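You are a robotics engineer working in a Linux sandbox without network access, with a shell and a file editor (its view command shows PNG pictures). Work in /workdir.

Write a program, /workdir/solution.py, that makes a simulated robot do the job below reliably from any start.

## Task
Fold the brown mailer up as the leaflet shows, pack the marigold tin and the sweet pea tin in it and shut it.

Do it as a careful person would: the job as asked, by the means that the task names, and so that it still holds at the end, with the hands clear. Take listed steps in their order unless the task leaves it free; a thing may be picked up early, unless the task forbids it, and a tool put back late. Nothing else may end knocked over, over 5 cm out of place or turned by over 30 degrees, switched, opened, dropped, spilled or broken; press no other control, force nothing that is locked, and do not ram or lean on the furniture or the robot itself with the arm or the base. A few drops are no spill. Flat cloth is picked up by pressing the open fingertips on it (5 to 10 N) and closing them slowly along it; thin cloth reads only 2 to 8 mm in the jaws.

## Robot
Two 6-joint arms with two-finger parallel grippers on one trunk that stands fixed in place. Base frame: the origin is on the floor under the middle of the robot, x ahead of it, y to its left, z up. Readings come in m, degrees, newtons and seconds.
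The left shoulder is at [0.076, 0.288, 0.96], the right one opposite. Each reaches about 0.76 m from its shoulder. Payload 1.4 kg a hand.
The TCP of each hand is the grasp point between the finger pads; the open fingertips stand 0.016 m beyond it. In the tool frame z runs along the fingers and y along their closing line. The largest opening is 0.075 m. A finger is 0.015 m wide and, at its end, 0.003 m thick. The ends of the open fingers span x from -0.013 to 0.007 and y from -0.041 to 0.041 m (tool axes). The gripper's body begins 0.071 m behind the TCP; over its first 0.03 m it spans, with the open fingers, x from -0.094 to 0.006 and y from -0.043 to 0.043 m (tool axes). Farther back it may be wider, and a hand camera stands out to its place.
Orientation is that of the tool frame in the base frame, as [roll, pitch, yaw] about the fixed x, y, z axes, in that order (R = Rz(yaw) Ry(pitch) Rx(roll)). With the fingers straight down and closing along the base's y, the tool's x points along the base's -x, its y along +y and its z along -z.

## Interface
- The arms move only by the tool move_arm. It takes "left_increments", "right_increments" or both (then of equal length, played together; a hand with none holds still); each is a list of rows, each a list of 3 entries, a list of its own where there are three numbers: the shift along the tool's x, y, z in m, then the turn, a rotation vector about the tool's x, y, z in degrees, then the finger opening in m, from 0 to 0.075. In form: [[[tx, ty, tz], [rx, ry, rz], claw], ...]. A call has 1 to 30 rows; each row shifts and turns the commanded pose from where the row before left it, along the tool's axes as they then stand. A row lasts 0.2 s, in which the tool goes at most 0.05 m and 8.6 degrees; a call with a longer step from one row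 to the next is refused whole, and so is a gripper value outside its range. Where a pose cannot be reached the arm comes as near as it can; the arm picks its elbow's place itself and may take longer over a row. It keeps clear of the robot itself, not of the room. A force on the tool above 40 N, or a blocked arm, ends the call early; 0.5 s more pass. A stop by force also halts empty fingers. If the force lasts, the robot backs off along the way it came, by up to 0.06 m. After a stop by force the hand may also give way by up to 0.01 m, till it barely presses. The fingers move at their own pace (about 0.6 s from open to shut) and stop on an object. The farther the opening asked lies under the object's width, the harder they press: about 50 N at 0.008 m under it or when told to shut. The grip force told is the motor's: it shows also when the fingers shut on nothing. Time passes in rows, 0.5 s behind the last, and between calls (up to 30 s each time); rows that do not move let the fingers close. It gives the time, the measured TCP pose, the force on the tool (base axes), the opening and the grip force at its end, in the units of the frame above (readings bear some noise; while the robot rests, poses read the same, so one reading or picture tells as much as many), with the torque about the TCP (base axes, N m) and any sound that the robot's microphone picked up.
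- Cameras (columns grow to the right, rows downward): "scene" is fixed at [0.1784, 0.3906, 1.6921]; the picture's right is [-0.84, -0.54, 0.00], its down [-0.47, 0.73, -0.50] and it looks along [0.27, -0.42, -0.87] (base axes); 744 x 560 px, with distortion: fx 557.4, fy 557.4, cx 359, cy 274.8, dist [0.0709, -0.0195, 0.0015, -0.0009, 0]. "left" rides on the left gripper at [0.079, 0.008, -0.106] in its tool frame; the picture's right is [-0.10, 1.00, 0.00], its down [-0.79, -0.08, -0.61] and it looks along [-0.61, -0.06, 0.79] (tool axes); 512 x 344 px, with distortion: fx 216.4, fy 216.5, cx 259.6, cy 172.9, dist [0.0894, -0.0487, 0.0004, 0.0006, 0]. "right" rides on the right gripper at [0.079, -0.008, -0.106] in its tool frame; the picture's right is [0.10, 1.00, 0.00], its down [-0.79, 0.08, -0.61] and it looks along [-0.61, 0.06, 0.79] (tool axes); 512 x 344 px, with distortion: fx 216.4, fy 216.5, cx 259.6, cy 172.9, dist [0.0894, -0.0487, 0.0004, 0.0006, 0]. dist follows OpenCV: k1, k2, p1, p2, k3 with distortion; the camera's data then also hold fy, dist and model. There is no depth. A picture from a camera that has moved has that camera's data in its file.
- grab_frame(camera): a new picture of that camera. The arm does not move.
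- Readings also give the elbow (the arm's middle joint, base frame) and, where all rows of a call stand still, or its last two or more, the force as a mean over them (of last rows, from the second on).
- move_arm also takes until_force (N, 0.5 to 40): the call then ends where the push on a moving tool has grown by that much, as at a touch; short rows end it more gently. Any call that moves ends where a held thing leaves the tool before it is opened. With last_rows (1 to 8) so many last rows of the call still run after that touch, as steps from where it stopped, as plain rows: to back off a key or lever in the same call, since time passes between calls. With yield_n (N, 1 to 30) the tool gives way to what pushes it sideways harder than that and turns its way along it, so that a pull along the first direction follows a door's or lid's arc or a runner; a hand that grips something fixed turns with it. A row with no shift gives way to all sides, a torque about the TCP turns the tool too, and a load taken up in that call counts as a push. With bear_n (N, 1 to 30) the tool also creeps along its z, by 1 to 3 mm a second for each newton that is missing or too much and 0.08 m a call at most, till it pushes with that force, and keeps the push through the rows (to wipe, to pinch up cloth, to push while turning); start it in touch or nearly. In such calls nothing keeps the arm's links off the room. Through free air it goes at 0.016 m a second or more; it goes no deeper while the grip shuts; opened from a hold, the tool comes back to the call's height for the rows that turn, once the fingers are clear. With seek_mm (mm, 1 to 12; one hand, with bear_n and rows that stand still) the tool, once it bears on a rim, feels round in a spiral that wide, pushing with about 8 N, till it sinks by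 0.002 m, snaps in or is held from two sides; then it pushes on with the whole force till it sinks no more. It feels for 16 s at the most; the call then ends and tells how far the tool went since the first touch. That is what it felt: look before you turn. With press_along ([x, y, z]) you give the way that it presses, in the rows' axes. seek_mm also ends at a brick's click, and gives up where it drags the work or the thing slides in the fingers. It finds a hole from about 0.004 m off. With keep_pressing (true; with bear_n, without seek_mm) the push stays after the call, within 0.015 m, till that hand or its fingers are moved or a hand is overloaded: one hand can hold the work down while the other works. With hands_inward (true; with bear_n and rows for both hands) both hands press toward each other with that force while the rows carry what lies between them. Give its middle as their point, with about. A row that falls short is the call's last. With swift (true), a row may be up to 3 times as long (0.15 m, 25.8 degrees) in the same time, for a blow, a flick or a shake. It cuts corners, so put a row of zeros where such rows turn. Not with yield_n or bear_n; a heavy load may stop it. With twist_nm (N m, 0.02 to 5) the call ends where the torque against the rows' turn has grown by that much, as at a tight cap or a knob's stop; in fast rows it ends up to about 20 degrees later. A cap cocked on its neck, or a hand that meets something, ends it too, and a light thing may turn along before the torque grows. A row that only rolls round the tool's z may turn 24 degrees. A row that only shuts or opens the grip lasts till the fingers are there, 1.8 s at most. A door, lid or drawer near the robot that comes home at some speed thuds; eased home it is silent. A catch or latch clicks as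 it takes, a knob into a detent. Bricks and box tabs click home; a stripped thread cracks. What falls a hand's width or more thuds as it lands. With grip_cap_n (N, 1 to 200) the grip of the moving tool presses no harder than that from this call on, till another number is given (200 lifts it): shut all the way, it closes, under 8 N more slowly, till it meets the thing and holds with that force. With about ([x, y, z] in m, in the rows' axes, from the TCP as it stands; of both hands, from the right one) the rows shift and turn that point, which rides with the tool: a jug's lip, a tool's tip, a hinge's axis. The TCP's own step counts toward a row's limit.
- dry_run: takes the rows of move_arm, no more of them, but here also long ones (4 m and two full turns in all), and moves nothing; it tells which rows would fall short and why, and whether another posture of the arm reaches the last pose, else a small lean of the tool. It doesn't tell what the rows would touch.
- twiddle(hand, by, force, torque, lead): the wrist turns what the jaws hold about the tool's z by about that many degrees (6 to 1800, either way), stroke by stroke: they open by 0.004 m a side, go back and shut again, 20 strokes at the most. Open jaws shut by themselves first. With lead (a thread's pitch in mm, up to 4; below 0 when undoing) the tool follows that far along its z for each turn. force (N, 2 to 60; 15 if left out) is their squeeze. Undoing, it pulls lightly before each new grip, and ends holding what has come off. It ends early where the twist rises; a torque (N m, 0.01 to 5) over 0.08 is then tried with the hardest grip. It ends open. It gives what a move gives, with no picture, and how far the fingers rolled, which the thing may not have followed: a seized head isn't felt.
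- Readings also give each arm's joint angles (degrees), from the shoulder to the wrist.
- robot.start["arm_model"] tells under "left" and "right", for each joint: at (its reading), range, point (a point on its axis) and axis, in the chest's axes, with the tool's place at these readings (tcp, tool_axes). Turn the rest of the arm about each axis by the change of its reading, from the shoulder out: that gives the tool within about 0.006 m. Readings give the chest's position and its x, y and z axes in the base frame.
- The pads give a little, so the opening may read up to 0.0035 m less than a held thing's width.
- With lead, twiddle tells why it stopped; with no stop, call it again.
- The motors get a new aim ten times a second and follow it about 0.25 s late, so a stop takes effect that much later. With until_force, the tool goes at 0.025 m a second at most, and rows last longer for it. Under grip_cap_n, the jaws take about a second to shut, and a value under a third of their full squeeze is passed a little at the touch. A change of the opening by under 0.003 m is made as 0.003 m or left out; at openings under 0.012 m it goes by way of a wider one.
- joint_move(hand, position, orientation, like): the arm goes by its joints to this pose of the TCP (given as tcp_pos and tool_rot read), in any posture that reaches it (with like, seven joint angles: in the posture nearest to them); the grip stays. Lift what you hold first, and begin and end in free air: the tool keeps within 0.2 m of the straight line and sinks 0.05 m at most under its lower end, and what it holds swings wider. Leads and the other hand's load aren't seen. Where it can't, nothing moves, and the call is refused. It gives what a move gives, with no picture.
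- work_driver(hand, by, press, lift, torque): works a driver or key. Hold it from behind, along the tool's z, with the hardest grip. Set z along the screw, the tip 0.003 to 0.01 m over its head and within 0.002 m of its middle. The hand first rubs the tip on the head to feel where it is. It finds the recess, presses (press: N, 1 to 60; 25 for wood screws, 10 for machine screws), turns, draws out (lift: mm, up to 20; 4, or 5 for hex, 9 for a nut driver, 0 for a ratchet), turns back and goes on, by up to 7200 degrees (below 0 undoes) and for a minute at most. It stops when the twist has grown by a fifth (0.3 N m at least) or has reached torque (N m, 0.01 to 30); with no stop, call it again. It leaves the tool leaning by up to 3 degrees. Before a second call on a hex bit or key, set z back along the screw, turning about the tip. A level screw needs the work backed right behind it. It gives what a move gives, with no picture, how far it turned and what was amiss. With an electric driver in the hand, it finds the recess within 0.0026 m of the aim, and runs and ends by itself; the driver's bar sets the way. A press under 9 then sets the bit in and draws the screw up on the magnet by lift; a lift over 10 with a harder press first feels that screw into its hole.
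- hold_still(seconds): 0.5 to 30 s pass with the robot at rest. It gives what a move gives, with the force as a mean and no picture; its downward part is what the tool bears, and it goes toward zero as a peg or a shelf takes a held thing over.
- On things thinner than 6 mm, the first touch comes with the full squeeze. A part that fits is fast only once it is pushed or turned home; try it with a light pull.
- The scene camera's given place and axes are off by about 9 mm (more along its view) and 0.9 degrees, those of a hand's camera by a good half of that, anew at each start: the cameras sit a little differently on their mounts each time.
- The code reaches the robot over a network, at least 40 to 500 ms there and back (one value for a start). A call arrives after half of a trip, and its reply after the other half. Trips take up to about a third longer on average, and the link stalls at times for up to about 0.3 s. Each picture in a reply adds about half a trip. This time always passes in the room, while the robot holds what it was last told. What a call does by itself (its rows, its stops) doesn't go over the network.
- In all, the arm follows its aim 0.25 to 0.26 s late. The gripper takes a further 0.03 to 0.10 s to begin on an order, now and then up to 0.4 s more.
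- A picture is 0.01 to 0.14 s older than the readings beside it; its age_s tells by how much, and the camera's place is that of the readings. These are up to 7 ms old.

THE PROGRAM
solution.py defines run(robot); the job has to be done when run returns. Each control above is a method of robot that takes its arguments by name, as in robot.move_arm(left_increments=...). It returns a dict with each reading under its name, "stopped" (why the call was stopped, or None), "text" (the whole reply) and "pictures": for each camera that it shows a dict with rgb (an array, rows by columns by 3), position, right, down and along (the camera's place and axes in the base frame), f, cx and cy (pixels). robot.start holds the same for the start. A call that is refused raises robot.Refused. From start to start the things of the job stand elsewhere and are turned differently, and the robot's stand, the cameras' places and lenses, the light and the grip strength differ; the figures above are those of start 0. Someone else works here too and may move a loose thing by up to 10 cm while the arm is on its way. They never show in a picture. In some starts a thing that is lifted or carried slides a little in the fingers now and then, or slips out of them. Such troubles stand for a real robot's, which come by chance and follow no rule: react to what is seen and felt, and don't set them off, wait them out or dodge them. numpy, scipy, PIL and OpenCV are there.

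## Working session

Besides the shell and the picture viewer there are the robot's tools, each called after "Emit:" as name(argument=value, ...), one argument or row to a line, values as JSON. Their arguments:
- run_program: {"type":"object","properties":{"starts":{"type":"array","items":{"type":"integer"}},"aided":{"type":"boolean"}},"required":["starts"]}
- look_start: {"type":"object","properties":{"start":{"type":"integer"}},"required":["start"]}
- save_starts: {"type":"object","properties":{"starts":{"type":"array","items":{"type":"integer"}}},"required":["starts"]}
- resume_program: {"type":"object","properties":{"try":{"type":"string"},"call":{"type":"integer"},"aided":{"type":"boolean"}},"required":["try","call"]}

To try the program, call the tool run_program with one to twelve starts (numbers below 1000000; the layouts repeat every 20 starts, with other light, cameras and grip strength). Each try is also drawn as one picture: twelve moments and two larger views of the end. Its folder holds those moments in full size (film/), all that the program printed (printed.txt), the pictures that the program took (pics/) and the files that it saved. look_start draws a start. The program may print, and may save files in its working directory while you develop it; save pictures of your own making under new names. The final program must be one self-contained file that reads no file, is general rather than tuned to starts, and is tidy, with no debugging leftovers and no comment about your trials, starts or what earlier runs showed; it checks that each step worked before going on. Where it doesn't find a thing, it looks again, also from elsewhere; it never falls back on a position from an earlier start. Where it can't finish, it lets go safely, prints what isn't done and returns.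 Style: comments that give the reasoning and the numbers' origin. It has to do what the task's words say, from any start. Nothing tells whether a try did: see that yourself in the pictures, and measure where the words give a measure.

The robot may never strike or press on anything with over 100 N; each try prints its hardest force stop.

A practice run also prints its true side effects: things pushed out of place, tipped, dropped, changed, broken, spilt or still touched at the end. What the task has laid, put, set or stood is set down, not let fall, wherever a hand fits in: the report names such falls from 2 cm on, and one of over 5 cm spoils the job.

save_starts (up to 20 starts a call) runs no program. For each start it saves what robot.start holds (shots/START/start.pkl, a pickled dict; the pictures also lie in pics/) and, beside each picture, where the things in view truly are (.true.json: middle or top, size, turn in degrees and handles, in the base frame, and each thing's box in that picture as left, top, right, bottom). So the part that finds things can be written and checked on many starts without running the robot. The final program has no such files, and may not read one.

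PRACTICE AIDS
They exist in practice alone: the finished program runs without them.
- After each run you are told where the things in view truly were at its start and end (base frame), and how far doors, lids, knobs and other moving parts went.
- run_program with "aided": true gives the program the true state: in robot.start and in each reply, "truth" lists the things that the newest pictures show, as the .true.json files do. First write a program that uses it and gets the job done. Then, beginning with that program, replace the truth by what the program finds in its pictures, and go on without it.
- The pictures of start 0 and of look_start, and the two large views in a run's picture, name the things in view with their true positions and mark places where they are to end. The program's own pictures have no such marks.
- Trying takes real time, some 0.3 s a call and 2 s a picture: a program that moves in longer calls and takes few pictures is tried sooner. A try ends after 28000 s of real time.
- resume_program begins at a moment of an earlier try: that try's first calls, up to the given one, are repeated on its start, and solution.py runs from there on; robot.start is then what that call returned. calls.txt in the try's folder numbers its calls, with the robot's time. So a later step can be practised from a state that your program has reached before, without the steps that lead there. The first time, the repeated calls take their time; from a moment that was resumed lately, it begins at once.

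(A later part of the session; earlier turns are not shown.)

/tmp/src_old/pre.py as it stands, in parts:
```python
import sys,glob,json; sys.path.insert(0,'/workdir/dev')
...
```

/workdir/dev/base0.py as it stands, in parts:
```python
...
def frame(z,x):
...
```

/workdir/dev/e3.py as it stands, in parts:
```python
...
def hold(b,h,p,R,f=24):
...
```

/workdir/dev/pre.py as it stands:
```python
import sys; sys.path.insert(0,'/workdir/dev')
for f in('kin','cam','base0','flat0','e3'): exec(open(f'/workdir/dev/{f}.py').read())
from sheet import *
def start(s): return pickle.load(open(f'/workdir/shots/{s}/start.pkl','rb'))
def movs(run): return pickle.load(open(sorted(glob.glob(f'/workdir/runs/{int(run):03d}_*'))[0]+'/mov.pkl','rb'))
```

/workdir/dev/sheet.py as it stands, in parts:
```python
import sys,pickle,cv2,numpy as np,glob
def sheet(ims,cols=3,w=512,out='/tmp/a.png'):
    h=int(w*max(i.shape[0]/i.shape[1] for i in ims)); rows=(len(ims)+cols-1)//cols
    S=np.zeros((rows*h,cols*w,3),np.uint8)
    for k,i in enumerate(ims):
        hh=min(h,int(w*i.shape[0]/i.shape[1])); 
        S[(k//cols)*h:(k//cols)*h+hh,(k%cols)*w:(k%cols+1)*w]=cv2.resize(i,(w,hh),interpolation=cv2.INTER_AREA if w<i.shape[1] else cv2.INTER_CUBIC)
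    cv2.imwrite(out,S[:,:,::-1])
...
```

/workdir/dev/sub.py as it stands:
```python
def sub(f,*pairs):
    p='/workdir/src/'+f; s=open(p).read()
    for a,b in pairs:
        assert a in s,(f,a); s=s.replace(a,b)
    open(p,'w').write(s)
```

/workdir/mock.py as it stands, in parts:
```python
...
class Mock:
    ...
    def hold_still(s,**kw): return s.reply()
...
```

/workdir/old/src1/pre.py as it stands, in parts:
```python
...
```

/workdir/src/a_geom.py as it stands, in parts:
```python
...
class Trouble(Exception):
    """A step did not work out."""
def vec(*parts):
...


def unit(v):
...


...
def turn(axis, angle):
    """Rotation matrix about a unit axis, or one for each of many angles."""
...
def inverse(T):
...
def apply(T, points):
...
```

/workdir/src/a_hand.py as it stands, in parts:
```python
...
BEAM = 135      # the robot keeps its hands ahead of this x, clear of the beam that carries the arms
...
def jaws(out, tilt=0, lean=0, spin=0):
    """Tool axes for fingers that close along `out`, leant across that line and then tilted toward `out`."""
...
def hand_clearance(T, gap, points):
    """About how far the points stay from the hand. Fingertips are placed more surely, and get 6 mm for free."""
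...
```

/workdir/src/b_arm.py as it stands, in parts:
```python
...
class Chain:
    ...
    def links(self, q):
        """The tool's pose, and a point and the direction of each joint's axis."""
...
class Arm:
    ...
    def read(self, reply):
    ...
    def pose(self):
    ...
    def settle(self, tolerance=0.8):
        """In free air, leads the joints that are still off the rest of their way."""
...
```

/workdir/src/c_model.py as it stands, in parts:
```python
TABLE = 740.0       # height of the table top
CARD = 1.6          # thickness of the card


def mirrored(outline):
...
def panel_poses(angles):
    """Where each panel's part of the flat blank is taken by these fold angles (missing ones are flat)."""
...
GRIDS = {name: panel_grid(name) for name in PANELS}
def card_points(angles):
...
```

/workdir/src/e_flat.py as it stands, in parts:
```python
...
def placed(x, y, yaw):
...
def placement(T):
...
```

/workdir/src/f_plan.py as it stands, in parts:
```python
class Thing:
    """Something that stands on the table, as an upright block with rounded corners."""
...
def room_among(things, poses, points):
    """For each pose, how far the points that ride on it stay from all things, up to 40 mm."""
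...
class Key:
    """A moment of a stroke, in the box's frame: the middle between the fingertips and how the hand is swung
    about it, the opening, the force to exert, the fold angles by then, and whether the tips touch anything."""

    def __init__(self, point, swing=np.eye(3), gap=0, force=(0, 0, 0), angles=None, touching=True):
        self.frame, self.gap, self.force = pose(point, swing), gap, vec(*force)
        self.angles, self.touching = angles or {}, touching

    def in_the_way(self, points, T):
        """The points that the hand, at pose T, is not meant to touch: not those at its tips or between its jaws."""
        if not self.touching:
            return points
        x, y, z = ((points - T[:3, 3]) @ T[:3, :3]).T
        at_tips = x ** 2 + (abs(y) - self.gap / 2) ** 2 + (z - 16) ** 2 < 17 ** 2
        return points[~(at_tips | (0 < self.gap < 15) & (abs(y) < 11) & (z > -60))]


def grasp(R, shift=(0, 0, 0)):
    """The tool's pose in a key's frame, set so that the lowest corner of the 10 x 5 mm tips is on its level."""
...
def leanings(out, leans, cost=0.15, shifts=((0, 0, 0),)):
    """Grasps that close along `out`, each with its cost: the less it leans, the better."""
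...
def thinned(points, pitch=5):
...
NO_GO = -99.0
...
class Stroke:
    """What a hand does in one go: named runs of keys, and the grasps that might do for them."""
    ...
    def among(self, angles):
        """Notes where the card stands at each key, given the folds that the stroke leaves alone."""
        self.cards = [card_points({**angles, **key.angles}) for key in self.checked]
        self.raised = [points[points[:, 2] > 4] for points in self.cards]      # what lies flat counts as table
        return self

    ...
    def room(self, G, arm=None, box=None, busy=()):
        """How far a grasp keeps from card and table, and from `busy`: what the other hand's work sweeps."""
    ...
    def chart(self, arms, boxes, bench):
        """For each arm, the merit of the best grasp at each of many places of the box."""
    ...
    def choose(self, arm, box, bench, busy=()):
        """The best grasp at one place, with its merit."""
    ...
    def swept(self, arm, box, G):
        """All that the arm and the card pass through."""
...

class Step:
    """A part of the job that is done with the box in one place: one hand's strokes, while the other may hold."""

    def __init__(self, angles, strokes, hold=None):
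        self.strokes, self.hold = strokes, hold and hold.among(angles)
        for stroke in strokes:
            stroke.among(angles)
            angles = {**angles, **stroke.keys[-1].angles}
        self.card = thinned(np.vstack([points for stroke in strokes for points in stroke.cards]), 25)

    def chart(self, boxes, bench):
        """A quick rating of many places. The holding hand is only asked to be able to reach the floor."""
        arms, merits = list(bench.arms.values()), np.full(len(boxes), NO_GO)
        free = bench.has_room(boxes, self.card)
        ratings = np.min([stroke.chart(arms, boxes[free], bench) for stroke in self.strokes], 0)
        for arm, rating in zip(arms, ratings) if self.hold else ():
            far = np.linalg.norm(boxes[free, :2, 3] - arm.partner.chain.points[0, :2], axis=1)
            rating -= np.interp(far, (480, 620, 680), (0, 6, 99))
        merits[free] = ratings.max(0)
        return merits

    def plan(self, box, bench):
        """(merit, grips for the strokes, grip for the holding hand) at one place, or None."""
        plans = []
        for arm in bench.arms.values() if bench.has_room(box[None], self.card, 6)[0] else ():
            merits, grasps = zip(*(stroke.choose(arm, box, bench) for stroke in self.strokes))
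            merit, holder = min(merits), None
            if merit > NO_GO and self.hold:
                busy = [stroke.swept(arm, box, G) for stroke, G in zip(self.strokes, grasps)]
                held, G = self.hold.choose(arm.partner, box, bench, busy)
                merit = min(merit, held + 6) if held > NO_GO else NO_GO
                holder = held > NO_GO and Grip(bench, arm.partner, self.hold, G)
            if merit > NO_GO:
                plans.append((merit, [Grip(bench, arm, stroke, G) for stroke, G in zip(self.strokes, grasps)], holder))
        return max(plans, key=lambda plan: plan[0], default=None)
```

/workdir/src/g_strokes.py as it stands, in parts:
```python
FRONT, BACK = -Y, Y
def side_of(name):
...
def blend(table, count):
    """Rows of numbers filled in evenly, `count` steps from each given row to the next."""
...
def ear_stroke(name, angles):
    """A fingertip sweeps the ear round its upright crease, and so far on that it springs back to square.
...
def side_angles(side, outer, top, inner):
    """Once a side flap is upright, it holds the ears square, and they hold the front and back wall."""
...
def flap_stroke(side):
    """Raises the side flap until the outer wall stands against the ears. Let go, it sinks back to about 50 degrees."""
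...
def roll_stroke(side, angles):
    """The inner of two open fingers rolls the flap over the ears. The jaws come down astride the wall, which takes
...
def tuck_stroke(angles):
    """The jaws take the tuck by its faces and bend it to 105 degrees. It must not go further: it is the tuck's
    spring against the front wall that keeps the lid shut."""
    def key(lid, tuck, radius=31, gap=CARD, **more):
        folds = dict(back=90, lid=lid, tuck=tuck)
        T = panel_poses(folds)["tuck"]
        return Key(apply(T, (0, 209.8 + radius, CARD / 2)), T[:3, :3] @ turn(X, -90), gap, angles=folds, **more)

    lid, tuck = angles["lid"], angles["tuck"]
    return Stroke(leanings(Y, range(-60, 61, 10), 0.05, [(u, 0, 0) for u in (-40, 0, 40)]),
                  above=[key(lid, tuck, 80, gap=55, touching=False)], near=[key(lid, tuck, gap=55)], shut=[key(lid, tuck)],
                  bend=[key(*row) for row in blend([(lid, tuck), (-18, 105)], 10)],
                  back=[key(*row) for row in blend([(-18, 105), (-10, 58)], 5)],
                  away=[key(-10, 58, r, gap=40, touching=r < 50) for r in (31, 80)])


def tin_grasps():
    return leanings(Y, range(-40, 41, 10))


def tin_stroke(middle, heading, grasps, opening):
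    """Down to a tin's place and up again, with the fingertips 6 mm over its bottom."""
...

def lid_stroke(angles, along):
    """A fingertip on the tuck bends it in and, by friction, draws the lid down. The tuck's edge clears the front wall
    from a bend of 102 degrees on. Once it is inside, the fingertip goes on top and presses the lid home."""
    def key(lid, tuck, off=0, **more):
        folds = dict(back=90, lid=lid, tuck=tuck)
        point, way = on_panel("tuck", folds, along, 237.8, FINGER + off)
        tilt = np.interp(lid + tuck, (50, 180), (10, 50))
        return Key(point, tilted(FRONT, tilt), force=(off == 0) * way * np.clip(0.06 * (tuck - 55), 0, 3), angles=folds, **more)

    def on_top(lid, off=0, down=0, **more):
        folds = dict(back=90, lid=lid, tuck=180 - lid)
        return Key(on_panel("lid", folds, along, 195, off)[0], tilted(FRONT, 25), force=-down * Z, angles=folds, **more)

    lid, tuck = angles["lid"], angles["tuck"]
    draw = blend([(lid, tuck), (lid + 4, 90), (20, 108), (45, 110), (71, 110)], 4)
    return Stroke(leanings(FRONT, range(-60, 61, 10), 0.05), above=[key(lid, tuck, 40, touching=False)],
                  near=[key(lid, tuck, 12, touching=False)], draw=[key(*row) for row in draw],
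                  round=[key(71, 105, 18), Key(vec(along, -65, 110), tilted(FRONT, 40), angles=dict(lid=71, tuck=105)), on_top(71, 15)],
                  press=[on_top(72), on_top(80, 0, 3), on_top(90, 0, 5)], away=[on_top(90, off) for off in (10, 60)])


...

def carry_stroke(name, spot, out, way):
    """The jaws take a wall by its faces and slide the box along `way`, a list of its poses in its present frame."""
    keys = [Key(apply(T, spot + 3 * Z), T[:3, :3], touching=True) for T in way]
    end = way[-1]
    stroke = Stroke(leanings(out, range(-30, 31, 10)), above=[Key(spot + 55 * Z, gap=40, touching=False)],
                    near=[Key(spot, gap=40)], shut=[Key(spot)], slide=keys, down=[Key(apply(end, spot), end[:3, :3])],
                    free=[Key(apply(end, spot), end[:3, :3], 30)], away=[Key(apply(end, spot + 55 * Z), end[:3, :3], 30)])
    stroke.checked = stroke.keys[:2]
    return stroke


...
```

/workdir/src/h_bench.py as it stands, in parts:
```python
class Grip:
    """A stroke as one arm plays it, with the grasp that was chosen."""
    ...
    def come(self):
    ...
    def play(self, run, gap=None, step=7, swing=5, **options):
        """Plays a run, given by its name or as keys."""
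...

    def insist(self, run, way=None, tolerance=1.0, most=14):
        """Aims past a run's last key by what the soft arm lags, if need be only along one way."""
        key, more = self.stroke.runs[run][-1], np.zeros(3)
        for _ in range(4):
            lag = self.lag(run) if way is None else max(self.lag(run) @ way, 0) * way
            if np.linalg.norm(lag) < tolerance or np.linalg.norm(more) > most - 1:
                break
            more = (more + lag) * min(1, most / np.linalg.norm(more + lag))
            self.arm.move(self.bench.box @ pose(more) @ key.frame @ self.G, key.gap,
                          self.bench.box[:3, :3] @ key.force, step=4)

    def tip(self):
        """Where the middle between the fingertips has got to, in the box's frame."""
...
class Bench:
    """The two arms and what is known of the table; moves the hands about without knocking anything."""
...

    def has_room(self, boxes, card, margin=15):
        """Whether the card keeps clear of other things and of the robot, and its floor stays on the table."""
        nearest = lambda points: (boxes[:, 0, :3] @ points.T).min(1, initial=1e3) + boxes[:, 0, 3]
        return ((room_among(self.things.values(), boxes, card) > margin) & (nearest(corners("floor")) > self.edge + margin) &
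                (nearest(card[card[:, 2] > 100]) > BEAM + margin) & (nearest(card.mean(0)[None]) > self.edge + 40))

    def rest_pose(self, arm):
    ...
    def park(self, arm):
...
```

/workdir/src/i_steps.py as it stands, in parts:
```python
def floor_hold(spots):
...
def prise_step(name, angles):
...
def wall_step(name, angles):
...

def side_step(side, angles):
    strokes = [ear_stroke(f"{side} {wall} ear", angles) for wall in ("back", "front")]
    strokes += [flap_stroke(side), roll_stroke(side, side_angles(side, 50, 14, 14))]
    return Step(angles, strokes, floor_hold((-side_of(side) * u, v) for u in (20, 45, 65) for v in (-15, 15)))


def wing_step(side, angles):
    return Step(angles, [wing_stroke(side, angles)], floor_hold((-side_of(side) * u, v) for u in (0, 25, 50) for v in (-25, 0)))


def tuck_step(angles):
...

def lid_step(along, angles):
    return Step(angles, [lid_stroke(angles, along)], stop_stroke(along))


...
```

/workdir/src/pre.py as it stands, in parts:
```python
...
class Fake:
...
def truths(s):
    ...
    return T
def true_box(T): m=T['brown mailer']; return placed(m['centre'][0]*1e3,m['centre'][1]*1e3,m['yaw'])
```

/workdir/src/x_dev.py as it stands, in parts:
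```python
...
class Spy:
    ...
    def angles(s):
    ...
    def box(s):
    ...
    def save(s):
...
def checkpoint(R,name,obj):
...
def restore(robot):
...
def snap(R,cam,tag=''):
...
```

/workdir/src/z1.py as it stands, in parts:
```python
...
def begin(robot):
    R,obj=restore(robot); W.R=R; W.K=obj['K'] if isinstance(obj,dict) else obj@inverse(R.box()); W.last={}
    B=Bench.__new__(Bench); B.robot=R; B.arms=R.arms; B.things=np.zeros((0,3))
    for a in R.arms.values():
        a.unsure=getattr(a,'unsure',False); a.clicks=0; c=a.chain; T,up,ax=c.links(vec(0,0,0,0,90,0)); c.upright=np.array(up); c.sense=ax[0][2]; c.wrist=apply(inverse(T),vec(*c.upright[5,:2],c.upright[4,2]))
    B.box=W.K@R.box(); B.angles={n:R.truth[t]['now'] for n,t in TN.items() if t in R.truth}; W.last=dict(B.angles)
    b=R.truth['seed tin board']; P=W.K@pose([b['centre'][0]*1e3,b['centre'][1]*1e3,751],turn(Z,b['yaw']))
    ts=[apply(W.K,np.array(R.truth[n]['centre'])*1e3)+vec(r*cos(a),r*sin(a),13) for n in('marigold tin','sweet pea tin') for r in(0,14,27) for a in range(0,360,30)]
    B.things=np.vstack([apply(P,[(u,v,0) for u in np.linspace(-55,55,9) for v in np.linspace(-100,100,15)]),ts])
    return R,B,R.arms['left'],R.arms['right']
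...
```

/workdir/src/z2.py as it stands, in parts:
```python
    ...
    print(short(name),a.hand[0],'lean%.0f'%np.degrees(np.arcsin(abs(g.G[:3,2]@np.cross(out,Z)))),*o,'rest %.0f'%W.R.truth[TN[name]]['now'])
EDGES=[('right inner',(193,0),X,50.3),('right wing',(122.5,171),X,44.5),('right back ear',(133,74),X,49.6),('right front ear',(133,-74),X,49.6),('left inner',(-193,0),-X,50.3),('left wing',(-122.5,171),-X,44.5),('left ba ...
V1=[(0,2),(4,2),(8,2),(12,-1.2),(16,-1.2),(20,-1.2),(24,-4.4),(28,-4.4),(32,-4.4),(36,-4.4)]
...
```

```bash
cd /workdir/src; cat > /tmp/e.py <<'E'
exec(open('/workdir/dev/sub.py').read())
sub('f_plan.py',
('''    about it, the opening, the force to exert, the fold angles by then, and whether the tips touch anything."""

    def __init__(self, point, swing=np.eye(3), gap=0, force=(0, 0, 0), angles=None, touching=True):
        self.frame, self.gap, self.force = pose(point, swing), gap, vec(*force)
        self.angles, self.touching = angles or {}, touching
''','''    about it, the opening, the force to exert, the fold angles by then, and whether the tips touch anything.
    A stroke that slides the box also says how far that has `moved` by then."""

    def __init__(self, point, swing=np.eye(3), gap=0, force=(0, 0, 0), angles=None, touching=True, moved=np.eye(4)):
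        self.frame, self.gap, self.force = moved @ pose(point, swing), gap, vec(*force)
        self.angles, self.touching, self.moved = angles or {}, touching, moved
'''),
('self.cards = [card_points({**angles, **key.angles}) for key in self.checked]','self.cards = [apply(key.moved, card_points({**angles, **key.angles})) for key in self.checked]'))
s=open('g_strokes.py').read()
i=s.index('def carry_stroke'); s=s[:i]+'''def carry_stroke(way):
    """The jaws take the front wall by its faces and slide the box along `way`, its poses in its present frame."""
    key = lambda height, moved=np.eye(4), **more: Key(vec(0, -55, 25 + height), moved=moved, **more)
    return Stroke(leanings(FRONT, range(-40, 41, 10), 0.1, [(u, 0, 0) for u in (-25, 25)]),
                  above=[key(55, gap=40, touching=False)], near=[key(0, gap=40)], shut=[key(0)],
                  slide=[key(3, T) for T in way], down=[key(0, way[-1])], free=[key(0, way[-1], gap=30)],
                  away=[key(55, way[-1], gap=30, touching=False)])


def drag_stroke(way):
    """Open fingertips press an outer wall and draw the flat blank along `way`, its poses in its present frame."""
    key = lambda height, moved=np.eye(4), **more: Key(height * Z, gap=70, moved=moved, **more)
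    press = -8 * Z
    return Stroke(leanings(Y, range(-30, 31, 10), 0.15, [(u, 0, 0) for u in (-112, 112)]),
                  above=[key(50, touching=False)], near=[key(10)], press=[key(CARD, force=press)],
                  slide=[key(CARD, T, force=press + 3 * unit(way[-1][:3, 3] + 1e-6)) for T in way],
                  away=[key(h, way[-1]) for h in (CARD, 10, 50)])
'''
i=s.index('def tin_grasps'); j=s.index('def lid_stroke')
s=s[:i]+'''def tin_stroke(spot, grasps, opening):
    """Down to a tin's place and up again, with the fingertips 6 mm over its bottom."""
    key = lambda height, **more: Key(spot + (6 + height) * Z, gap=opening, **more)
    return Stroke(grasps, above=[key(85, touching=False)], near=[key(35), key(8)], down=[key(0)], away=[key(35), key(85)])


def tin_grasps(axes):
    """The pads' middles, 8 mm behind the tips, lie on the tin's axis."""
    return [(grasp(R, 8 * R[:, 2] * [1, 1, 0]), 6 + 6 * R[2, 2]) for R in axes]


'''+s[j:]
open('g_strokes.py','w').write(s)
s=open('i_steps.py').read()
i=s.index('def side_step'); j=s.index('def wing_step')
s=s[:i]+'''def side_hold(side):
    return floor_hold((-side_of(side) * u, v) for u in (20, 45, 65) for v in (-15, 15))


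def ear_step(name, angles):
    return Step(angles, [ear_stroke(name, angles)], side_hold(name))


def flap_step(side, angles):
    return Step(angles, [flap_stroke(side)], side_hold(side))


def roll_step(side, angles):
    return Step(angles, [roll_stroke(side, angles)], side_hold(side))


'''+s[j:]
s=s.replace('''def lid_step(''','''def pack_step(spot, angles):
    axes = [jaws(turn(Z, way) @ Y, 0, lean) for way in range(0, 360, 15) for lean in range(-45, 46, 9)]
    return Step(angles, [tin_stroke(vec(*spot, CARD), tin_grasps(axes), 62)])


def lid_step(''')
open('i_steps.py','w').write(s)
E
python3 /tmp/e.py; cat > /tmp/q.py <<'E'
exec(open('/workdir/src/pre.py').read())
import time
A={**side_angles('left',90,90,90),**side_angles('right',90,90,90),'left wing':96,'right wing':96}
for lid,tuck,w in((-10,58,96),(-30,58,96),(0,0,0)):
  for spot in((35,0),(32,-10),(30,-18),(30,18),(20,-15)):
    st=pack_step(spot,{**A,'lid':lid,'tuck':tuck,'left wing':w,'right wing':w}).strokes[0]
    r=np.array([st.room(G) for G in st.grasps]).reshape(24,11)
    print(lid,spot,(r>=3).sum(),(r>=8).sum(),[(i*15,j*9-45,int(r[i,j])) for i,j in zip(*np.unravel_index(np.argsort(-r.ravel())[:5],r.shape))].__repr__().replace('np.int64',''))
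E
python3 /tmp/q.py
```

```text
-10 (35, 0) 0 0 [((210), (-18), 2), ((300), (-9), 2), ((75), (45), 2), ((210), (-9), 2), ((225), (0), 2)]
-10 (32, -10) 0 0 [((210), (0), 2), ((195), (0), 2), ((315), (0), 2), ((270), (18), 2), ((180), (0), 2)]
-10 (30, -18) 0 0 [((60), (36), 2), ((345), (18), 1), ((345), (0), 1), ((195), (18), 1), ((300), (9), 1)]
-10 (30, 18) 0 0 [((225), (-18), 2), ((240), (-9), 2), ((255), (0), 1), ((285), (-18), -3), ((270), (0), -4)]
-10 (20, -15) 0 0 [((210), (9), 2), ((195), (0), 2), ((45), (45), 2), ((135), (45), 2), ((180), (0), 2)]
-30 (35, 0) 4 0 [((60), (27), 5), ((180), (0), 4), ((180), (9), 3), ((75), (27), 3), ((195), (-9), 2)]
-30 (32, -10) 1 0 [((75), (27), 3), ((180), (45), 2), ((150), (9), 2), ((90), (36), 2), ((150), (-9), 2)]
-30 (30, -18) 0 0 [((75), (18), 2), ((120), (9), 2), ((15), (-9), 2), ((135), (9), 2), ((120), (18), 2)]
-30 (30, 18) 2 0 [((75), (45), 5), ((60), (36), 3), ((45), (36), 2), ((60), (45), 2), ((300), (9), 1)]
-30 (20, -15) 2 0 [((105), (18), 7), ((90), (36), 3), ((150), (-18), 2), ((225), (36), 2), ((330), (27), 2)]
0 (35, 0) 0 0 [((75), (45), 2), ((345), (-18), 2), ((210), (0), 1), ((195), (-18), 1), ((195), (-9), 0)]
0 (32, -10) 0 0 [((15), (45), 2), ((150), (45), 2), ((90), (36), 2), ((345), (18), 1), ((195), (18), 1)]
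0 (30, -18) 0 0 [((345), (36), 2), ((165), (27), 2), ((330), (0), 2), ((15), (27), 2), ((30), (36), 2)]
0 (30, 18) 0 0 [((315), (-18), 2), ((225), (-18), 2), ((270), (-9), 1), ((285), (-9), 1), ((255), (-9), 1)]
0 (20, -15) 2 0 [((90), (27), 7), ((90), (36), 3), ((345), (27), 2), ((345), (36), 1), ((90), (45), 1)]
```

```bash
cd /workdir/src; cat > /tmp/why.txt <<'E'
def why(st,G,angles,arm=None,box=None):
    out=[]
    for key in st.checked:
        T=key.frame@G; best=(99,'')
        for n,P in panel_poses({**angles,**key.angles}).items():
            pts=apply(key.moved@P,GRIDS[n]); pts=key.in_the_way(pts[pts[:,2]>4],T)
            if len(pts): best=min(best,(round(float(hand_clearance(T,key.gap,pts))),n))
        out.append(best)
    return out
E
cp /tmp/why.txt zwhy.txt; cat > /tmp/q.py <<'E'
exec(open('/workdir/src/pre.py').read()); exec(open('/workdir/src/zwhy.txt').read())
A={**side_angles('left',90,90,90),**side_angles('right',90,90,90),'left wing':96,'right wing':96,'lid':-10,'tuck':58}
st=pack_step((35,0),A).strokes[0]
for way,lean in((0,0),(180,0),(90,0),(90,27),(90,-27),(270,27),(270,-27),(60,27),(45,36),(120,27)):
    print(way,lean,np.round(-st.grasps[way//15*11+(lean+45)//9][:3,2],1),why(st,st.grasps[way//15*11+(lean+45)//9],A))
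E
python3 /tmp/q.py
```

```text
0 0 [-0. -0.  1.] [(-14, 'right wing'), (-14, 'right wing'), (-15, 'right wing'), (-14, 'right wing'), (-14, 'right wing')]
180 0 [-0. -0.  1.] [(-6, 'tuck'), (-6, 'tuck'), (-1, 'right wing'), (-3, 'lid'), (-6, 'tuck')]
90 0 [-0. -0.  1.] [(-15, 'tuck'), (-15, 'tuck'), (-34, 'tuck'), (-34, 'tuck'), (-15, 'tuck')]
90 27 [-0.  -0.5  0.9] [(-13, 'tuck'), (-13, 'tuck'), (-13, 'right wing'), (-13, 'right wing'), (-13, 'tuck')]
90 -27 [0.  0.5 0.9] [(-15, 'lid'), (-15, 'lid'), (-15, 'lid'), (-15, 'lid'), (-15, 'lid')]
270 27 [0.  0.5 0.9] [(-13, 'tuck'), (-13, 'tuck'), (-33, 'tuck'), (-35, 'tuck'), (-13, 'tuck')]
270 -27 [-0.  -0.5  0.9] [(16, 'right wing'), (16, 'right wing'), (-15, 'front'), (-15, 'front'), (16, 'right wing')]
60 27 [-0.2 -0.4  0.9] [(-15, 'tuck'), (-15, 'tuck'), (-9, 'lid'), (-10, 'lid'), (-15, 'tuck')]
45 36 [-0.4 -0.4  0.8] [(-15, 'tuck'), (-15, 'tuck'), (-4, 'lid'), (-7, 'front'), (-15, 'tuck')]
120 27 [ 0.2 -0.4  0.9] [(-14, 'tuck'), (-14, 'tuck'), (-13, 'right wing'), (-12, 'right wing'), (-14, 'tuck')]
```

```bash
cd /workdir/src; cat > /tmp/e.py <<'E'
exec(open('/workdir/dev/sub.py').read())
sub('g_strokes.py',
('''    spring against the front wall that keeps the lid shut."""''','''    spring against the front wall that keeps the lid shut. The lid is bent back meanwhile, which spares the wrist
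    a wide swing and leaves room for packing."""'''),
('''blend([(lid, tuck), (-18, 105)], 10)''','''blend([(lid, tuck), (-62, 105)], 10)'''),
('''blend([(-18, 105), (-10, 58)], 5)''','''blend([(-62, 105), (-29, 58)], 5)'''),
('''key(-10, 58, r, gap=40''','''key(-29, 58, r, gap=40'''),
('''with the fingertips 6 mm over its bottom."""
    key = lambda height, **more: Key(spot + (6 + height) * Z, gap=opening, **more)
    return Stroke(grasps, above=[key(85, touching=False)], near=[key(35), key(8)], down=[key(0)], away=[key(35), key(85)])''',
'''with the fingertips at half its height."""
    key = lambda height: Key(spot + (TIN_HEIGHT / 2 + height) * Z, gap=opening, touching=False)
    return Stroke(grasps, above=[key(75)], near=[key(30), key(6)], down=[key(0)], away=[key(30), key(75)])'''),
('''8 mm behind the tips, lie on the tin's axis."""
    return [(grasp(R, 8 * R[:, 2] * [1, 1, 0]), 6 + 6 * R[2, 2]) for R in axes]''','''6 mm behind the tips, lie on the tin's axis."""
    return [(grasp(R, 6 * R[:, 2] * [1, 1, 0]), 12 + 12 * R[2, 2]) for R in axes]'''))
sub('i_steps.py',('tin_grasps(axes), 62)','tin_grasps(axes), 60)'),('range(-45, 46, 9)','range(-27, 28, 9)'))
sub('c_model.py',('CARD = 1.6          # thickness of the card\n','CARD = 1.6          # thickness of the card\nTIN_RADIUS, TIN_HEIGHT, BOARD = 26.5, 26.0, 11.0     # the tins, and the thickness of the board under them\n'))
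E
python3 /tmp/e.py; cat > /tmp/q.py <<'E'
exec(open('/workdir/src/pre.py').read()); exec(open('/workdir/src/zwhy.txt').read())
A={**side_angles('left',90,90,90),**side_angles('right',90,90,90),'left wing':96,'right wing':96,'tuck':58}
for lid in(-20,-29,-36):
  for spot in((33,0),(33,-4),(40,0),(33,-12)):
    st=pack_step(spot,{**A,'lid':lid}).strokes[0]
    r=np.array([st.room(G) for G in st.grasps]).reshape(24,7)
    print(lid,spot,(r>=3).sum(),(r>=8).sum(),[(int(i*15),int(j*9-27),int(r[i,j])) for i,j in zip(*np.unravel_index(np.argsort(-r.ravel())[:7],r.shape))])
E
python3 /tmp/q.py
```

```text
-20 (33, 0) 2 0 [(180, 0, 5), (180, 9, 4), (315, -9, 2), (315, 0, 2), (195, -9, 2), (330, -27, 2), (180, -9, 2)]
-20 (33, -4) 2 2 [(180, 0, 8), (180, 9, 8), (195, -27, 2), (345, 9, 2), (195, 0, 2), (270, -9, 2), (180, -9, 2)]
-20 (40, 0) 2 0 [(180, 0, 5), (180, 9, 4), (225, 9, 2), (180, -9, 2), (195, -9, 2), (345, 18, 1), (195, -27, 1)]
-20 (33, -12) 0 0 [(180, 18, 2), (165, 0, 2), (180, -9, 2), (90, 18, 2), (75, 27, 1), (120, 27, 1), (345, 27, 1)]
-29 (33, 0) 8 3 [(60, 27, 9), (180, 0, 8), (180, 9, 8), (45, 27, 5), (30, 27, 5), (195, 0, 5), (195, -9, 3)]
-29 (33, -4) 8 2 [(180, 0, 9), (180, 9, 9), (60, 27, 7), (195, 9, 6), (195, 18, 6), (165, 9, 4), (45, 27, 4)]
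-29 (40, 0) 7 2 [(180, 0, 8), (180, 9, 8), (60, 27, 6), (195, 0, 5), (75, 27, 5), (45, 27, 5), (195, 9, 4)]
-29 (33, -12) 5 0 [(270, 0, 5), (75, 27, 4), (60, 18, 3), (45, 18, 3), (120, 18, 3), (60, 27, 2), (75, 18, 2)]
-36 (33, 0) 14 4 [(180, 9, 10), (60, 27, 9), (180, 0, 9), (195, 9, 8), (165, 9, 6), (195, 0, 6), (270, 0, 6)]
-36 (33, -4) 18 3 [(180, 0, 9), (180, 9, 9), (195, 18, 8), (195, 9, 7), (60, 27, 7), (135, 18, 6), (270, 0, 6)]
-36 (40, 0) 9 2 [(180, 0, 11), (180, 9, 9), (195, 9, 7), (60, 27, 6), (195, 0, 6), (75, 27, 5), (45, 27, 5)]
-36 (33, -12) 7 0 [(75, 27, 7), (60, 18, 7), (270, 0, 6), (75, 18, 4), (210, 27, 4), (120, 18, 3), (45, 18, 3)]
```

```bash
cd /workdir/src; cat > zpre3.txt <<'E'
exec(open('/workdir/src/pre.py').read()); exec(open('/workdir/src/zwhy.txt').read())
import time
def nominal():
    A={}; S={}
    for n in PRISED: S['prise '+n]=prise_step(n,A)
    A={n:12 for n in PRISED}
    S['back']=wall_step('back',A); A={**A,'back':93,'lid':-7,'tuck':7,'left back ear':-38,'right back ear':-38}
    S['front']=wall_step('front',A); A={**A,'front':93,'left front ear':-38,'right front ear':-38}
    for s in('right','left'):
        for w in('back','front'): n=f'{s} {w} ear'; S[n]=ear_step(n,A); A={**A,n:85}
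    for s in('right','left'): S['flap '+s]=flap_step(s,A); A={**A,**side_angles(s,50,14,14)}
    for s in('right','left'): S['roll '+s]=roll_step(s,A); A={**A,**side_angles(s,90,90,90)}
    for s in('left','right'): S['wing '+s]=wing_step(s,A); A={**A,s+' wing':96}
    S['tuck']=tuck_step(A); A={**A,'tuck':58,'lid':-29}
    for u in(-36,36): S['pack %d'%u]=pack_step((u,-3),A)
    for u in(-50,0,50): S['lid %d'%u]=lid_step(u,A)
    return S
XS,YS,WS=np.arange(225,560,25),np.arange(-30,451,30),np.arange(-180,180,15)
GRID=np.array(list(product(XS,YS,WS)),float); BOXES=np.array([placed(*p) for p in GRID])
def show(ms,name='/tmp/a.png'):
    rows=[]
    for n,m in ms.items():
        m=m.reshape(len(XS),len(YS),len(WS)); t=[]
        for k in range(len(WS)):
            a=m[::-1,::-1,k]; im=cv2.applyColorMap(np.clip((a+6)*14,0,255).astype(np.uint8),cv2.COLORMAP_VIRIDIS); im[a<-30]=0
            t.append(np.pad(cv2.resize(im,None,fx=3,fy=3,interpolation=0),((1,1),(1,1),(0,0)),constant_values=120))
        lab=np.zeros((t[0].shape[0],130,3),np.uint8); cv2.putText(lab,n,(2,30),0,.45,(255,255,255),1); rows.append(np.hstack([lab]+t))
    top=np.zeros((16,rows[0].shape[1],3),np.uint8)
    for k,w in enumerate(WS): cv2.putText(top,str(w),(140+k*t[0].shape[1],12),0,.4,(255,255,255),1)
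    cv2.imwrite(name,np.vstack([top]+rows))
def true_things(T):
    c=lambda n:np.array(T[n]['centre'][:2])*1e3
    th={n:Thing(placed(*c(n),0),vec(0,0),TIN_RADIUS,BOARD+TIN_HEIGHT) for n in('marigold tin','sweet pea tin') if n in T}
    if 'seed tin board' in T: th['board']=Thing(placed(*c('seed tin board'),T['seed tin board']['yaw']),vec(55,100),0,BOARD)
    m=c('brown mailer'); th['leaflet']=Thing(placed(m[0]+290+60,m[1],0),vec(60,230),0,300)
    return th,m[0]-150
E
cat > /tmp/q.py <<'E'
exec(open('/workdir/src/zpre3.txt').read())
B=Bench(Fake(17)); B.things,B.edge=true_things(truths(17))
t=time.time(); S=nominal(); print(time.time()-t)
ms={}
for n,s in S.items():
    t=time.time(); ms[n]=s.chart(BOXES,B); print(n,'%.1f'%(time.time()-t),(ms[n]>0).sum(),end='; ')
show(ms)
E
python3 /tmp/q.py
```

```text
7.161664247512817
prise left inner 1.0 1533; prise right inner 0.8 1489; prise front 1.1 1869; prise tuck 0.7 1131; back 0.5 121; front 0.5 660; right back ear 0.2 86; right front ear 1.5 559; left back ear 0.1 89; left front ear 1.6 614; flap right 0.7 365; flap left 0.7 402; roll right 0.6 256; roll left 0.5 166; wing left 0.5 849; wing right 0.6 939; tuck 2.4 1779; pack -36 0.6 3600; pack 36 0.6 3610; lid -50 0.7 1135; lid 0 0.9 1322; lid 50 0.7 1073; 
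```

View /tmp/a.png

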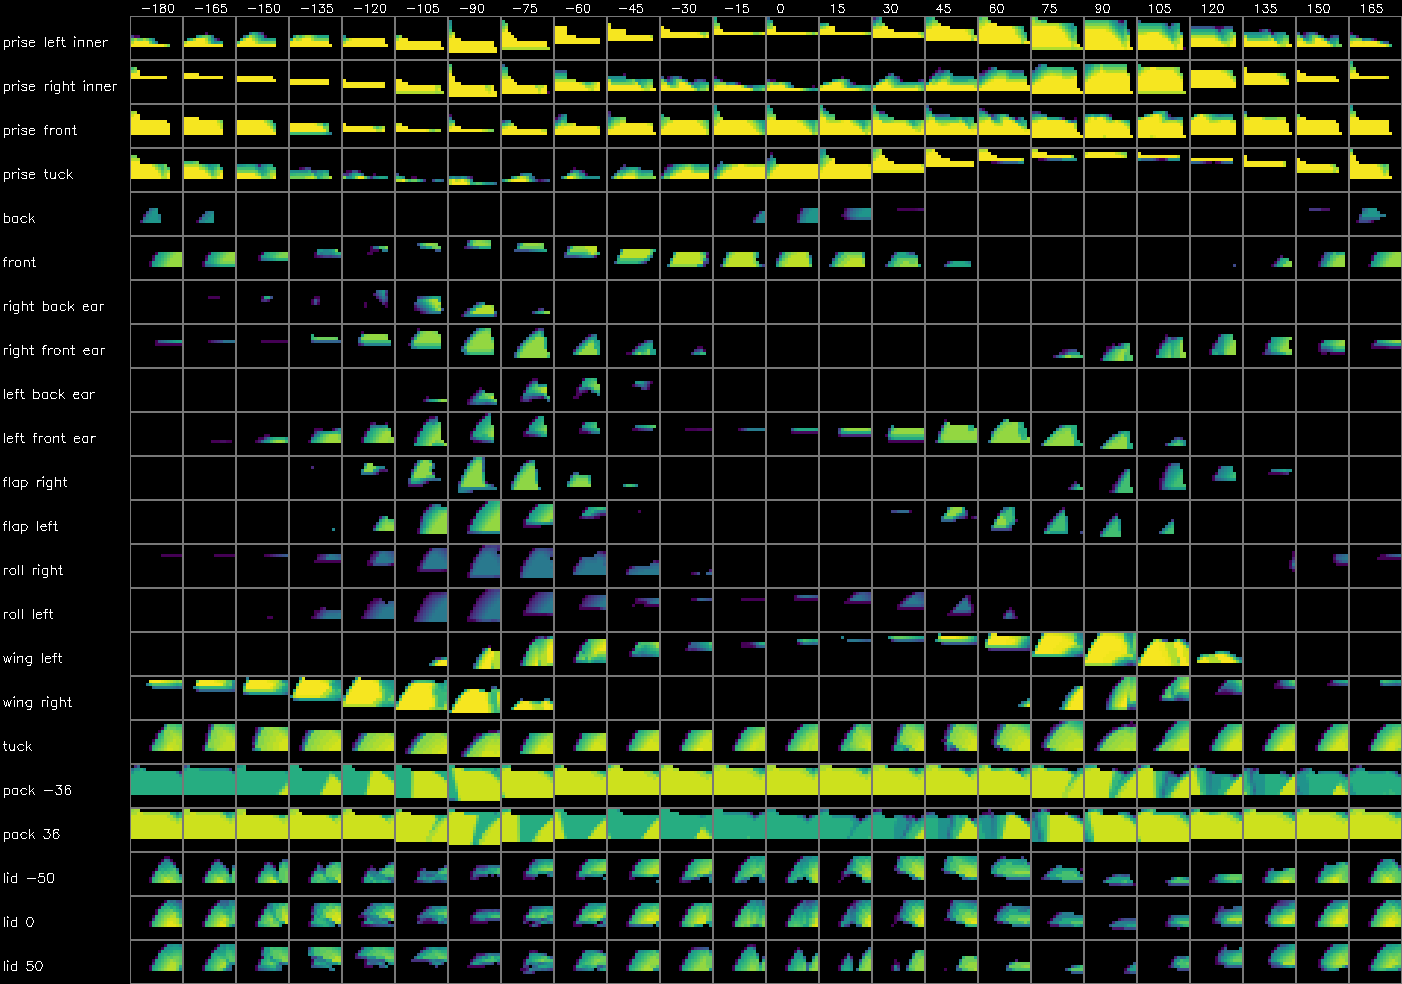

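```bash
cd /workdir/src; cat > m_mover.py <<'E'
PLACES = np.array(list(product(range(225, 560, 25), range(-30, 451, 30), range(-180, 180, 15))), float)
BOXES = np.array([placed(*place) for place in PLACES])
MOVE_COST = 7       # so much merit is given up rather than move the box


def turned_near(place, other):
    """The same place, with its yaw counted so that it is within half a turn of the other's."""
    return place - 360 * np.round((place - other)[..., 2:] / 360) * Z


def haul(place, other):
    """How far apart two places of the box are; a degree counts as 3 mm."""
    return np.linalg.norm((turned_near(place, other) - other) * [1, 1, 3], axis=-1)


def line(place, other):
    return list(np.linspace(place, turned_near(other, place), int(haul(place, other) / 14) + 2)[1:])


class Mover(Watcher):
    """The arms cannot point back at their shoulders, so the box has to be turned and shifted to suit each step."""

    def outlook(self, steps):
        """What each place is worth for these steps to come, if the box is moved whenever that pays."""
        worth = np.zeros(len(PLACES))
        for name, step in reversed(steps):
            if name not in self.charts:
                self.charts[name] = step().chart(BOXES, self)
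            worth += self.charts[name] - self.charts[name].max()
            worth = np.maximum(worth - worth.max(), -MOVE_COST)
        return worth

    def way_to(self, goal):
        """Places along a free way for the box: straight, or else round one corner."""
        now, card = placement(self.box), thinned(card_points(self.angles), 20)
        margin = min(15, self.margin(self.box[None], card)[0] - 2)
        corners = PLACES[self.margin(BOXES, card) > 15]
        for corner in [goal, *corners[np.argsort(haul(corners, now) + haul(corners, goal))[:600]]]:
            way = line(now, corner)
            way += line(way[-1], goal)
            if self.margin(np.array([placed(*place) for place in way]), card).min() > margin:
                return way
        return None

    def best_place(self, step, chart, later):
        worth = chart - chart.max() + self.outlook(later) - haul(PLACES, placement(self.box)) / 150
        for _ in range(25):
            k = worth.argmax()
            if chart[k] <= NO_GO / 2:
                break
            plan = step.plan(BOXES[k], self)
            if plan and plan[0] > chart[k] - 4 and self.way_to(PLACES[k]):
                return PLACES[k]
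            worth[haul(PLACES, PLACES[k]) < 50] -= 3       # its neighbours are likely to fail alike
            worth[k] = -np.inf
        raise Trouble("there is no place for the box where the arms can work on it")

    def arrange(self, make_step, later):
        """Returns the grips for a step, once the box lies where that step can be done."""
        goal = None
        for _ in range(10):
            step = make_step()
            chart, plan = step.chart(BOXES, self), step.plan(self.box, self)
            arrived = goal is not None and haul(placement(self.box), goal) < 25
            if plan and (arrived or plan[0] > chart.max() - MOVE_COST):
                return plan[1:]
            if goal is None or arrived:
                goal = self.best_place(step, chart, later)
            self.slide_toward(goal)
        raise Trouble("the box does not get to its place")

    def slide_toward(self, goal):
        """Slides the box as far along its way as one hand can in one go."""
        flat = self.angles.get("front", 0) < 60
        way = [inverse(self.box) @ placed(*place) for place in self.way_to(goal) or ()]
        for count in range(len(way), 0, -max(1, len(way) // 8)):
            plan = Step(self.angles, [(drag_stroke if flat else carry_stroke)(way[:count])]).plan(self.box, self, -20)
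            if plan:
                break
        else:
            raise Trouble("no hand can slide the box")
        grip = self.begin(*plan[1:])
        grip.play("near", step=15, free=True)
        if flat:
            grip.play("press", step=3)
        else:
            grip.pinch("shut", 20)
        grip.play("slide", step=14 if flat else 20)
        grip.let_go()
        self.box = self.box @ way[count - 1]
        self.end(grip)

    def begin(self, grip, holder=None):
        """Brings the hands to their strokes; each checks with its own camera where the box is before it goes down."""
        self.park(grip.arm if holder else grip.arm.partner)
        if holder:
            holder.come()
            self.aim_at_box(holder.arm)
            holder.play("near", step=25, free=True)
            holder.play("press", step=3)
        grip.come()
        self.aim_at_box(grip.arm)
        return grip

    def end(self, grip, holder=None):
        if holder:
            holder.play("away", step=8)
        self.inspect()


E
cat > n_job.py <<'E'
class Job(Mover):
    def wedge(self, grip):
        grip.play("near", step=15, free=True)
        grip.arm.settle()
        grip.play("under", step=3)

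    def overfold(self, grip):
        grip.play("over")
        grip.insist("over", unit(grip.stroke.runs["over"][-1].force))
        grip.play("back")
        grip.play("away", step=12)

    def raise_wall(self, grip):
        self.wedge(grip)
        grip.play("rise")
        self.overfold(grip)

    def fold_ear(self, grip):
        grip.play("near", step=15, free=True)
        grip.arm.settle()
        self.overfold(grip)

    def raise_flap(self, grip):
        self.wedge(grip)
        grip.play("rise")
        grip.play("back")
        grip.play("away", step=12)

    def roll_flap(self, grip):
        grip.play("near", step=15, free=True)
        grip.play("over")
        grip.play("down", step=4)
        clicks = grip.arm.clicks
        grip.play("shut")
        grip.pinch("shut", 4)
        for key in grip.stroke.runs["home"]:
            if grip.arm.clicks == clicks:
                grip.play([key], gap=0)
        grip.play(grip.stroke.runs["away"][:1], gap=0)
        grip.let_go()

    def fold_wing(self, grip):
        grip.play("near", step=15, free=True)
        grip.arm.settle()
        grip.play("sweep")
        grip.play("shut")
        grip.pinch("shut", 50)
        grip.let_go()

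    def bend_tuck(self, grip):
        grip.play("near", step=15, free=True)
        grip.pinch("shut", 15)
        grip.play("bend", gap=0, step=10, swing=7)
        grip.play("back", gap=0, step=10, swing=7)
        grip.let_go()


E
cat > /tmp/e.py <<'E'
exec(open('/workdir/dev/sub.py').read())
sub('h_bench.py',
('''    def insist(self''','''    def pinch(self, run, force):
        """Shuts the jaws where a run ends. With a cap on their force they take about a second over it."""
        self.play(self.stroke.runs[run][-1:], gap=0, grip_cap_n=force)
        self.arm.read(self.arm.robot.hold_still(seconds=0.7))

    def let_go(self):
        self.play(self.stroke.runs["away"][:1], grip_cap_n=200)
        self.play("away", step=12)

    def insist(self'''),
('''    def has_room(self, boxes, card, margin=15):
        """Whether the card keeps clear of other things and of the robot, and its floor stays on the table."""
        nearest = lambda points: (boxes[:, 0, :3] @ points.T).min(1, initial=1e3) + boxes[:, 0, 3]
        return ((room_among(self.things.values(), boxes, card) > margin) & (nearest(corners("floor")) > self.edge + margin) &
                (nearest(card[card[:, 2] > 100]) > BEAM + margin) & (nearest(card.mean(0)[None]) > self.edge + 40))
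''','''    def margin(self, boxes, card):
        """How far the card keeps from other things and from the robot, and its floor from the table's edge."""
        nearest = lambda points: (boxes[:, 0, :3] @ points.T).min(1, initial=1e3) + boxes[:, 0, 3]
        return np.min([room_among(self.things.values(), boxes, card), nearest(corners("floor")) - self.edge,
                       nearest(card[card[:, 2] > 100]) - BEAM, nearest(card.mean(0)[None]) - self.edge - 25], 0)
'''))
s=open('f_plan.py').read()
s=s[:s.index('class Step:')]+'''class Step:
    """A part of the job that is done with the box in one place: one hand's stroke, while the other may hold."""

    def __init__(self, angles, stroke, hold=None):
        self.stroke, self.hold = stroke.among(angles), hold and hold.among(angles)
        self.card = thinned(np.vstack(stroke.cards), 25)

    def chart(self, boxes, bench):
        """A quick rating of many places. The holding hand is only asked to be able to reach the floor."""
        arms, merits = list(bench.arms.values()), np.full(len(boxes), NO_GO)
        free = bench.margin(boxes, self.card) > 15
        ratings = self.stroke.chart(arms, boxes[free], bench)
        for arm, rating in zip(arms, ratings) if self.hold else ():
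            far = np.linalg.norm(boxes[free, :2, 3] - arm.partner.chain.points[0, :2], axis=1)
            rating -= np.interp(far, (480, 620, 680), (0, 6, 99))
        merits[free] = np.max(ratings, 0)
        return merits

    def plan(self, box, bench, margin=6):
        """(merit, grip for the stroke, grip for the holding hand) at one place, or None."""
        plans = []
        for arm in bench.arms.values() if bench.margin(box[None], self.card)[0] > margin else ():
            (merit, G), holder = self.stroke.choose(arm, box, bench), None
            if merit > NO_GO and self.hold:
                held, H = self.hold.choose(arm.partner, box, bench, [self.stroke.swept(arm, box, G)])
                merit = min(merit, held + 6) if held > NO_GO else NO_GO
                holder = held > NO_GO and Grip(bench, arm.partner, self.hold, H)
            if merit > NO_GO:
                plans.append((merit, Grip(bench, arm, self.stroke, G), holder))
        return max(plans, key=lambda plan: plan[0], default=None)


'''
open('f_plan.py','w').write(s)
import re
s=open('i_steps.py').read()
s=re.sub(r'Step\(angles, \[(.*?)\](,|\)\n)',r'Step(angles, \1\2',s); open('i_steps.py','w').write(s); print(s)
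sub('m_mover.py',('[(drag_stroke if flat else carry_stroke)(way[:count])]','(drag_stroke if flat else carry_stroke)(way[:count])'),('''        grip.play("slide", step=14 if flat else 20)
''','''        grip.play("slide", step=14 if flat else 20)
'''))
sub('g_strokes.py',('''slide=[key(3, T) for T in way], down=[key(0, way[-1])], free=[key(0, way[-1], gap=30)],
                  away=[key(55, way[-1], gap=30, touching=False)])''','''slide=[key(3, T) for T in way] + [key(0, way[-1])],
                  away=[key(height, way[-1], gap=30, touching=height == 0) for height in (0, 55)])'''))
E
python3 /tmp/e.py
cat > l_watch.py <<'E'
class Watcher(Bench):
    pass


E
cat > z1.py <<'E'
class W: pass
def mock(): return type(W.R.r).__name__=='Mock'
TN={'front':'front wall','back':'back wall','lid':'lid','tuck':'tuck flap'}
for s_ in('left','right'): TN.update({s_+' outer':s_+' outer wall',s_+' top':s_+' wall top',s_+' inner':s_+' inner wall',s_+' wing':s_+' lid wing',s_+' front ear':s_+' front ear',s_+' back ear':s_+' back ear'})
def short(n): return ''.join(w[0] for w in n.split())
def state():
    R=W.R; return ' '.join('%s=%.0f'%(short(n),R.truth[t]['now']) for n,t in TN.items() if t in R.now and abs(R.truth[t]['now']-W.last.get(n,0))>1.5 and not W.last.update({n:R.truth[t]['now']}))
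def tell(g,run):
    a=g.arm; B=g.bench; d=placement(inverse(B.box)@W.K@W.R.box()); snd=[v for k,v in W.R.log[-1]['r'].items() if 'heard' in k]; k=(g.stroke.runs[run] if isinstance(run,str) else run)[-1]
    print(W.R.n,run if isinstance(run,str) else '.','lag',np.round(k.frame[:3,3]-g.tip()),'g%.1f/%.0f'%(a.gap,a.grip),'F',np.round(B.box[:3,:3].T@a.force),state(),np.round(d) if abs(d).max()>1.5 else '',W.R.truth['brown mailer']['tilt'] or '',*snd)
_play,_come=Grip.play,Grip.come
def play_(g,run,*a,**k):
    _play(g,run,*a,**k)
    if W.loud and not(isinstance(run,str) and run in('near','away')): tell(g,run)
def come_(g): R=g.G[:3,:3]; print(g.arm.hand,'up',np.round(-R[:,2],2).tolist(),'x',np.round(R[:,0],1).tolist(),'at',np.round(apply(g.G,16*Z))); _come(g)
Grip.play,Grip.come=play_,come_; W.loud=True
class Dev(Job):
    def truth(B):
        if mock(): return
        B.box=W.K@W.R.box(); B.angles={n:W.R.truth[t]['now'] for n,t in TN.items() if t in W.R.truth}
    def aim_at_box(B,arm): snap(W.R,arm.hand,'aim'); B.truth()
    def inspect(B):
        for a in B.arms.values(): B.park(a)
        for c in('left','right','scene'): snap(W.R,c,'inspect')
        B.truth(); print('box',placement(B.box),state())
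    def do(B,make,work,later=(),**guess):
        g,h=B.arrange(make,later); work(B.begin(g,h)); B.end(g,h)
        if mock(): B.angles.update({k.replace('_',' '):v for k,v in guess.items()})
def begin(robot):
    R,obj=restore(robot); W.R=R; W.K=obj['K'] if isinstance(obj,dict) else obj@inverse(R.box())
    B=Dev.__new__(Dev); B.robot=R; B.arms=R.arms; B.charts={}
    for a in R.arms.values():
        a.unsure=getattr(a,'unsure',False); a.clicks=0; c=a.chain; T,up,ax=c.links(vec(0,0,0,0,90,0)); c.upright=np.array(up); c.sense=ax[0][2]; c.wrist=apply(inverse(T),vec(*c.upright[5,:2],c.upright[4,2]))
    B.box=W.K@R.box(); B.angles={n:R.truth[t]['now'] for n,t in TN.items() if t in R.truth}; W.last=dict(B.angles)
    c=lambda n:apply(W.K,np.array(R.truth[n]['centre'])*1e3)[:2]
    B.things={n:Thing(placed(*c(n),0),vec(0,0),TIN_RADIUS,BOARD+TIN_HEIGHT) for n in('marigold tin','sweet pea tin')}
    B.things['board']=Thing(placed(*c('seed tin board'),R.truth['seed tin board']['yaw']),vec(55,100),0,BOARD)
    B.things['leaflet']=Thing(placed(356+290+60,76,0),vec(60,230),0,300); B.edge=206
    return R,B,R.arms['left'],R.arms['right']
def ck(name): checkpoint(W.R,name,dict(K=W.K))
E
cat > t3.py <<'E'
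def run(robot):
    R,B,L,Rt=begin(robot)
    try:
        B.do(lambda:wing_step('left',B.angles),B.fold_wing,left_wing=96); ck('wings')
        B.do(lambda:tuck_step(B.angles),B.bend_tuck,tuck=58,lid=-29); ck('tuck')
    finally: R.save()
E
cd ..; ./mk.sh y_ck.py z1.py t3.py; time python3 mock.py | tail -3
```

```text
def floor_hold(spots):
    return hold_stroke(vec(0, 0, 0), [(u, v, 0) for u, v in spots])


def prise_step(name, angles):
    edge, out, length = PRISED[name]
    return Step(angles, prise_stroke(name, vec(*edge, 0), out, length))


def wall_step(name, angles):
    stroke, clear = (front_stroke(), (5, 18)) if name == "front" else (back_stroke(), (-24, -36))
    return Step(angles, stroke, floor_hold(product((-35, 0, 35), clear)))


def side_hold(side):
    return floor_hold((-side_of(side) * u, v) for u in (20, 45, 65) for v in (-15, 15))


def ear_step(name, angles):
    return Step(angles, ear_stroke(name, angles), side_hold(name))


def flap_step(side, angles):
    return Step(angles, flap_stroke(side), side_hold(side))


def roll_step(side, angles):
    return Step(angles, roll_stroke(side, angles), side_hold(side))


def wing_step(side, angles):
    return Step(angles, wing_stroke(side, angles), floor_hold((-side_of(side) * u, v) for u in (0, 25, 50) for v in (-25, 0)))


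def tuck_step(angles):
    return Step(angles, tuck_stroke(angles), floor_hold(product((-50, 0, 50), (-25, 0, 25))))


def pack_step(spot, angles):
    axes = [jaws(turn(Z, way) @ Y, 0, lean) for way in range(0, 360, 15) for lean in range(-27, 28, 9)]
    return Step(angles, tin_stroke(vec(*spot, CARD), tin_grasps(axes), 60))


def lid_step(along, angles):
    return Step(angles, lid_stroke(angles, along), stop_stroke(along))


PRISED = {"left inner": ((-193, 0), -X, 50.3), "right inner": ((193, 0), X, 50.3),
          "front": ((25, -105.4), FRONT, 51.9), "tuck": ((0, 257), BACK, 47.2)}

CK wings 428

[('run', "B.do(lambda:tuck_step(B.angles),B.bend_tuck,tuck=58,lid=-29); ck('tuck')"), ('do', 'g,h=B.arrange(make,later); work(B.begin(g,h)); B.end(g,h)')] Trouble('no hand can slide the box')
real	0m52.900s
user	0m55.042s
sys	0m0.192s
```

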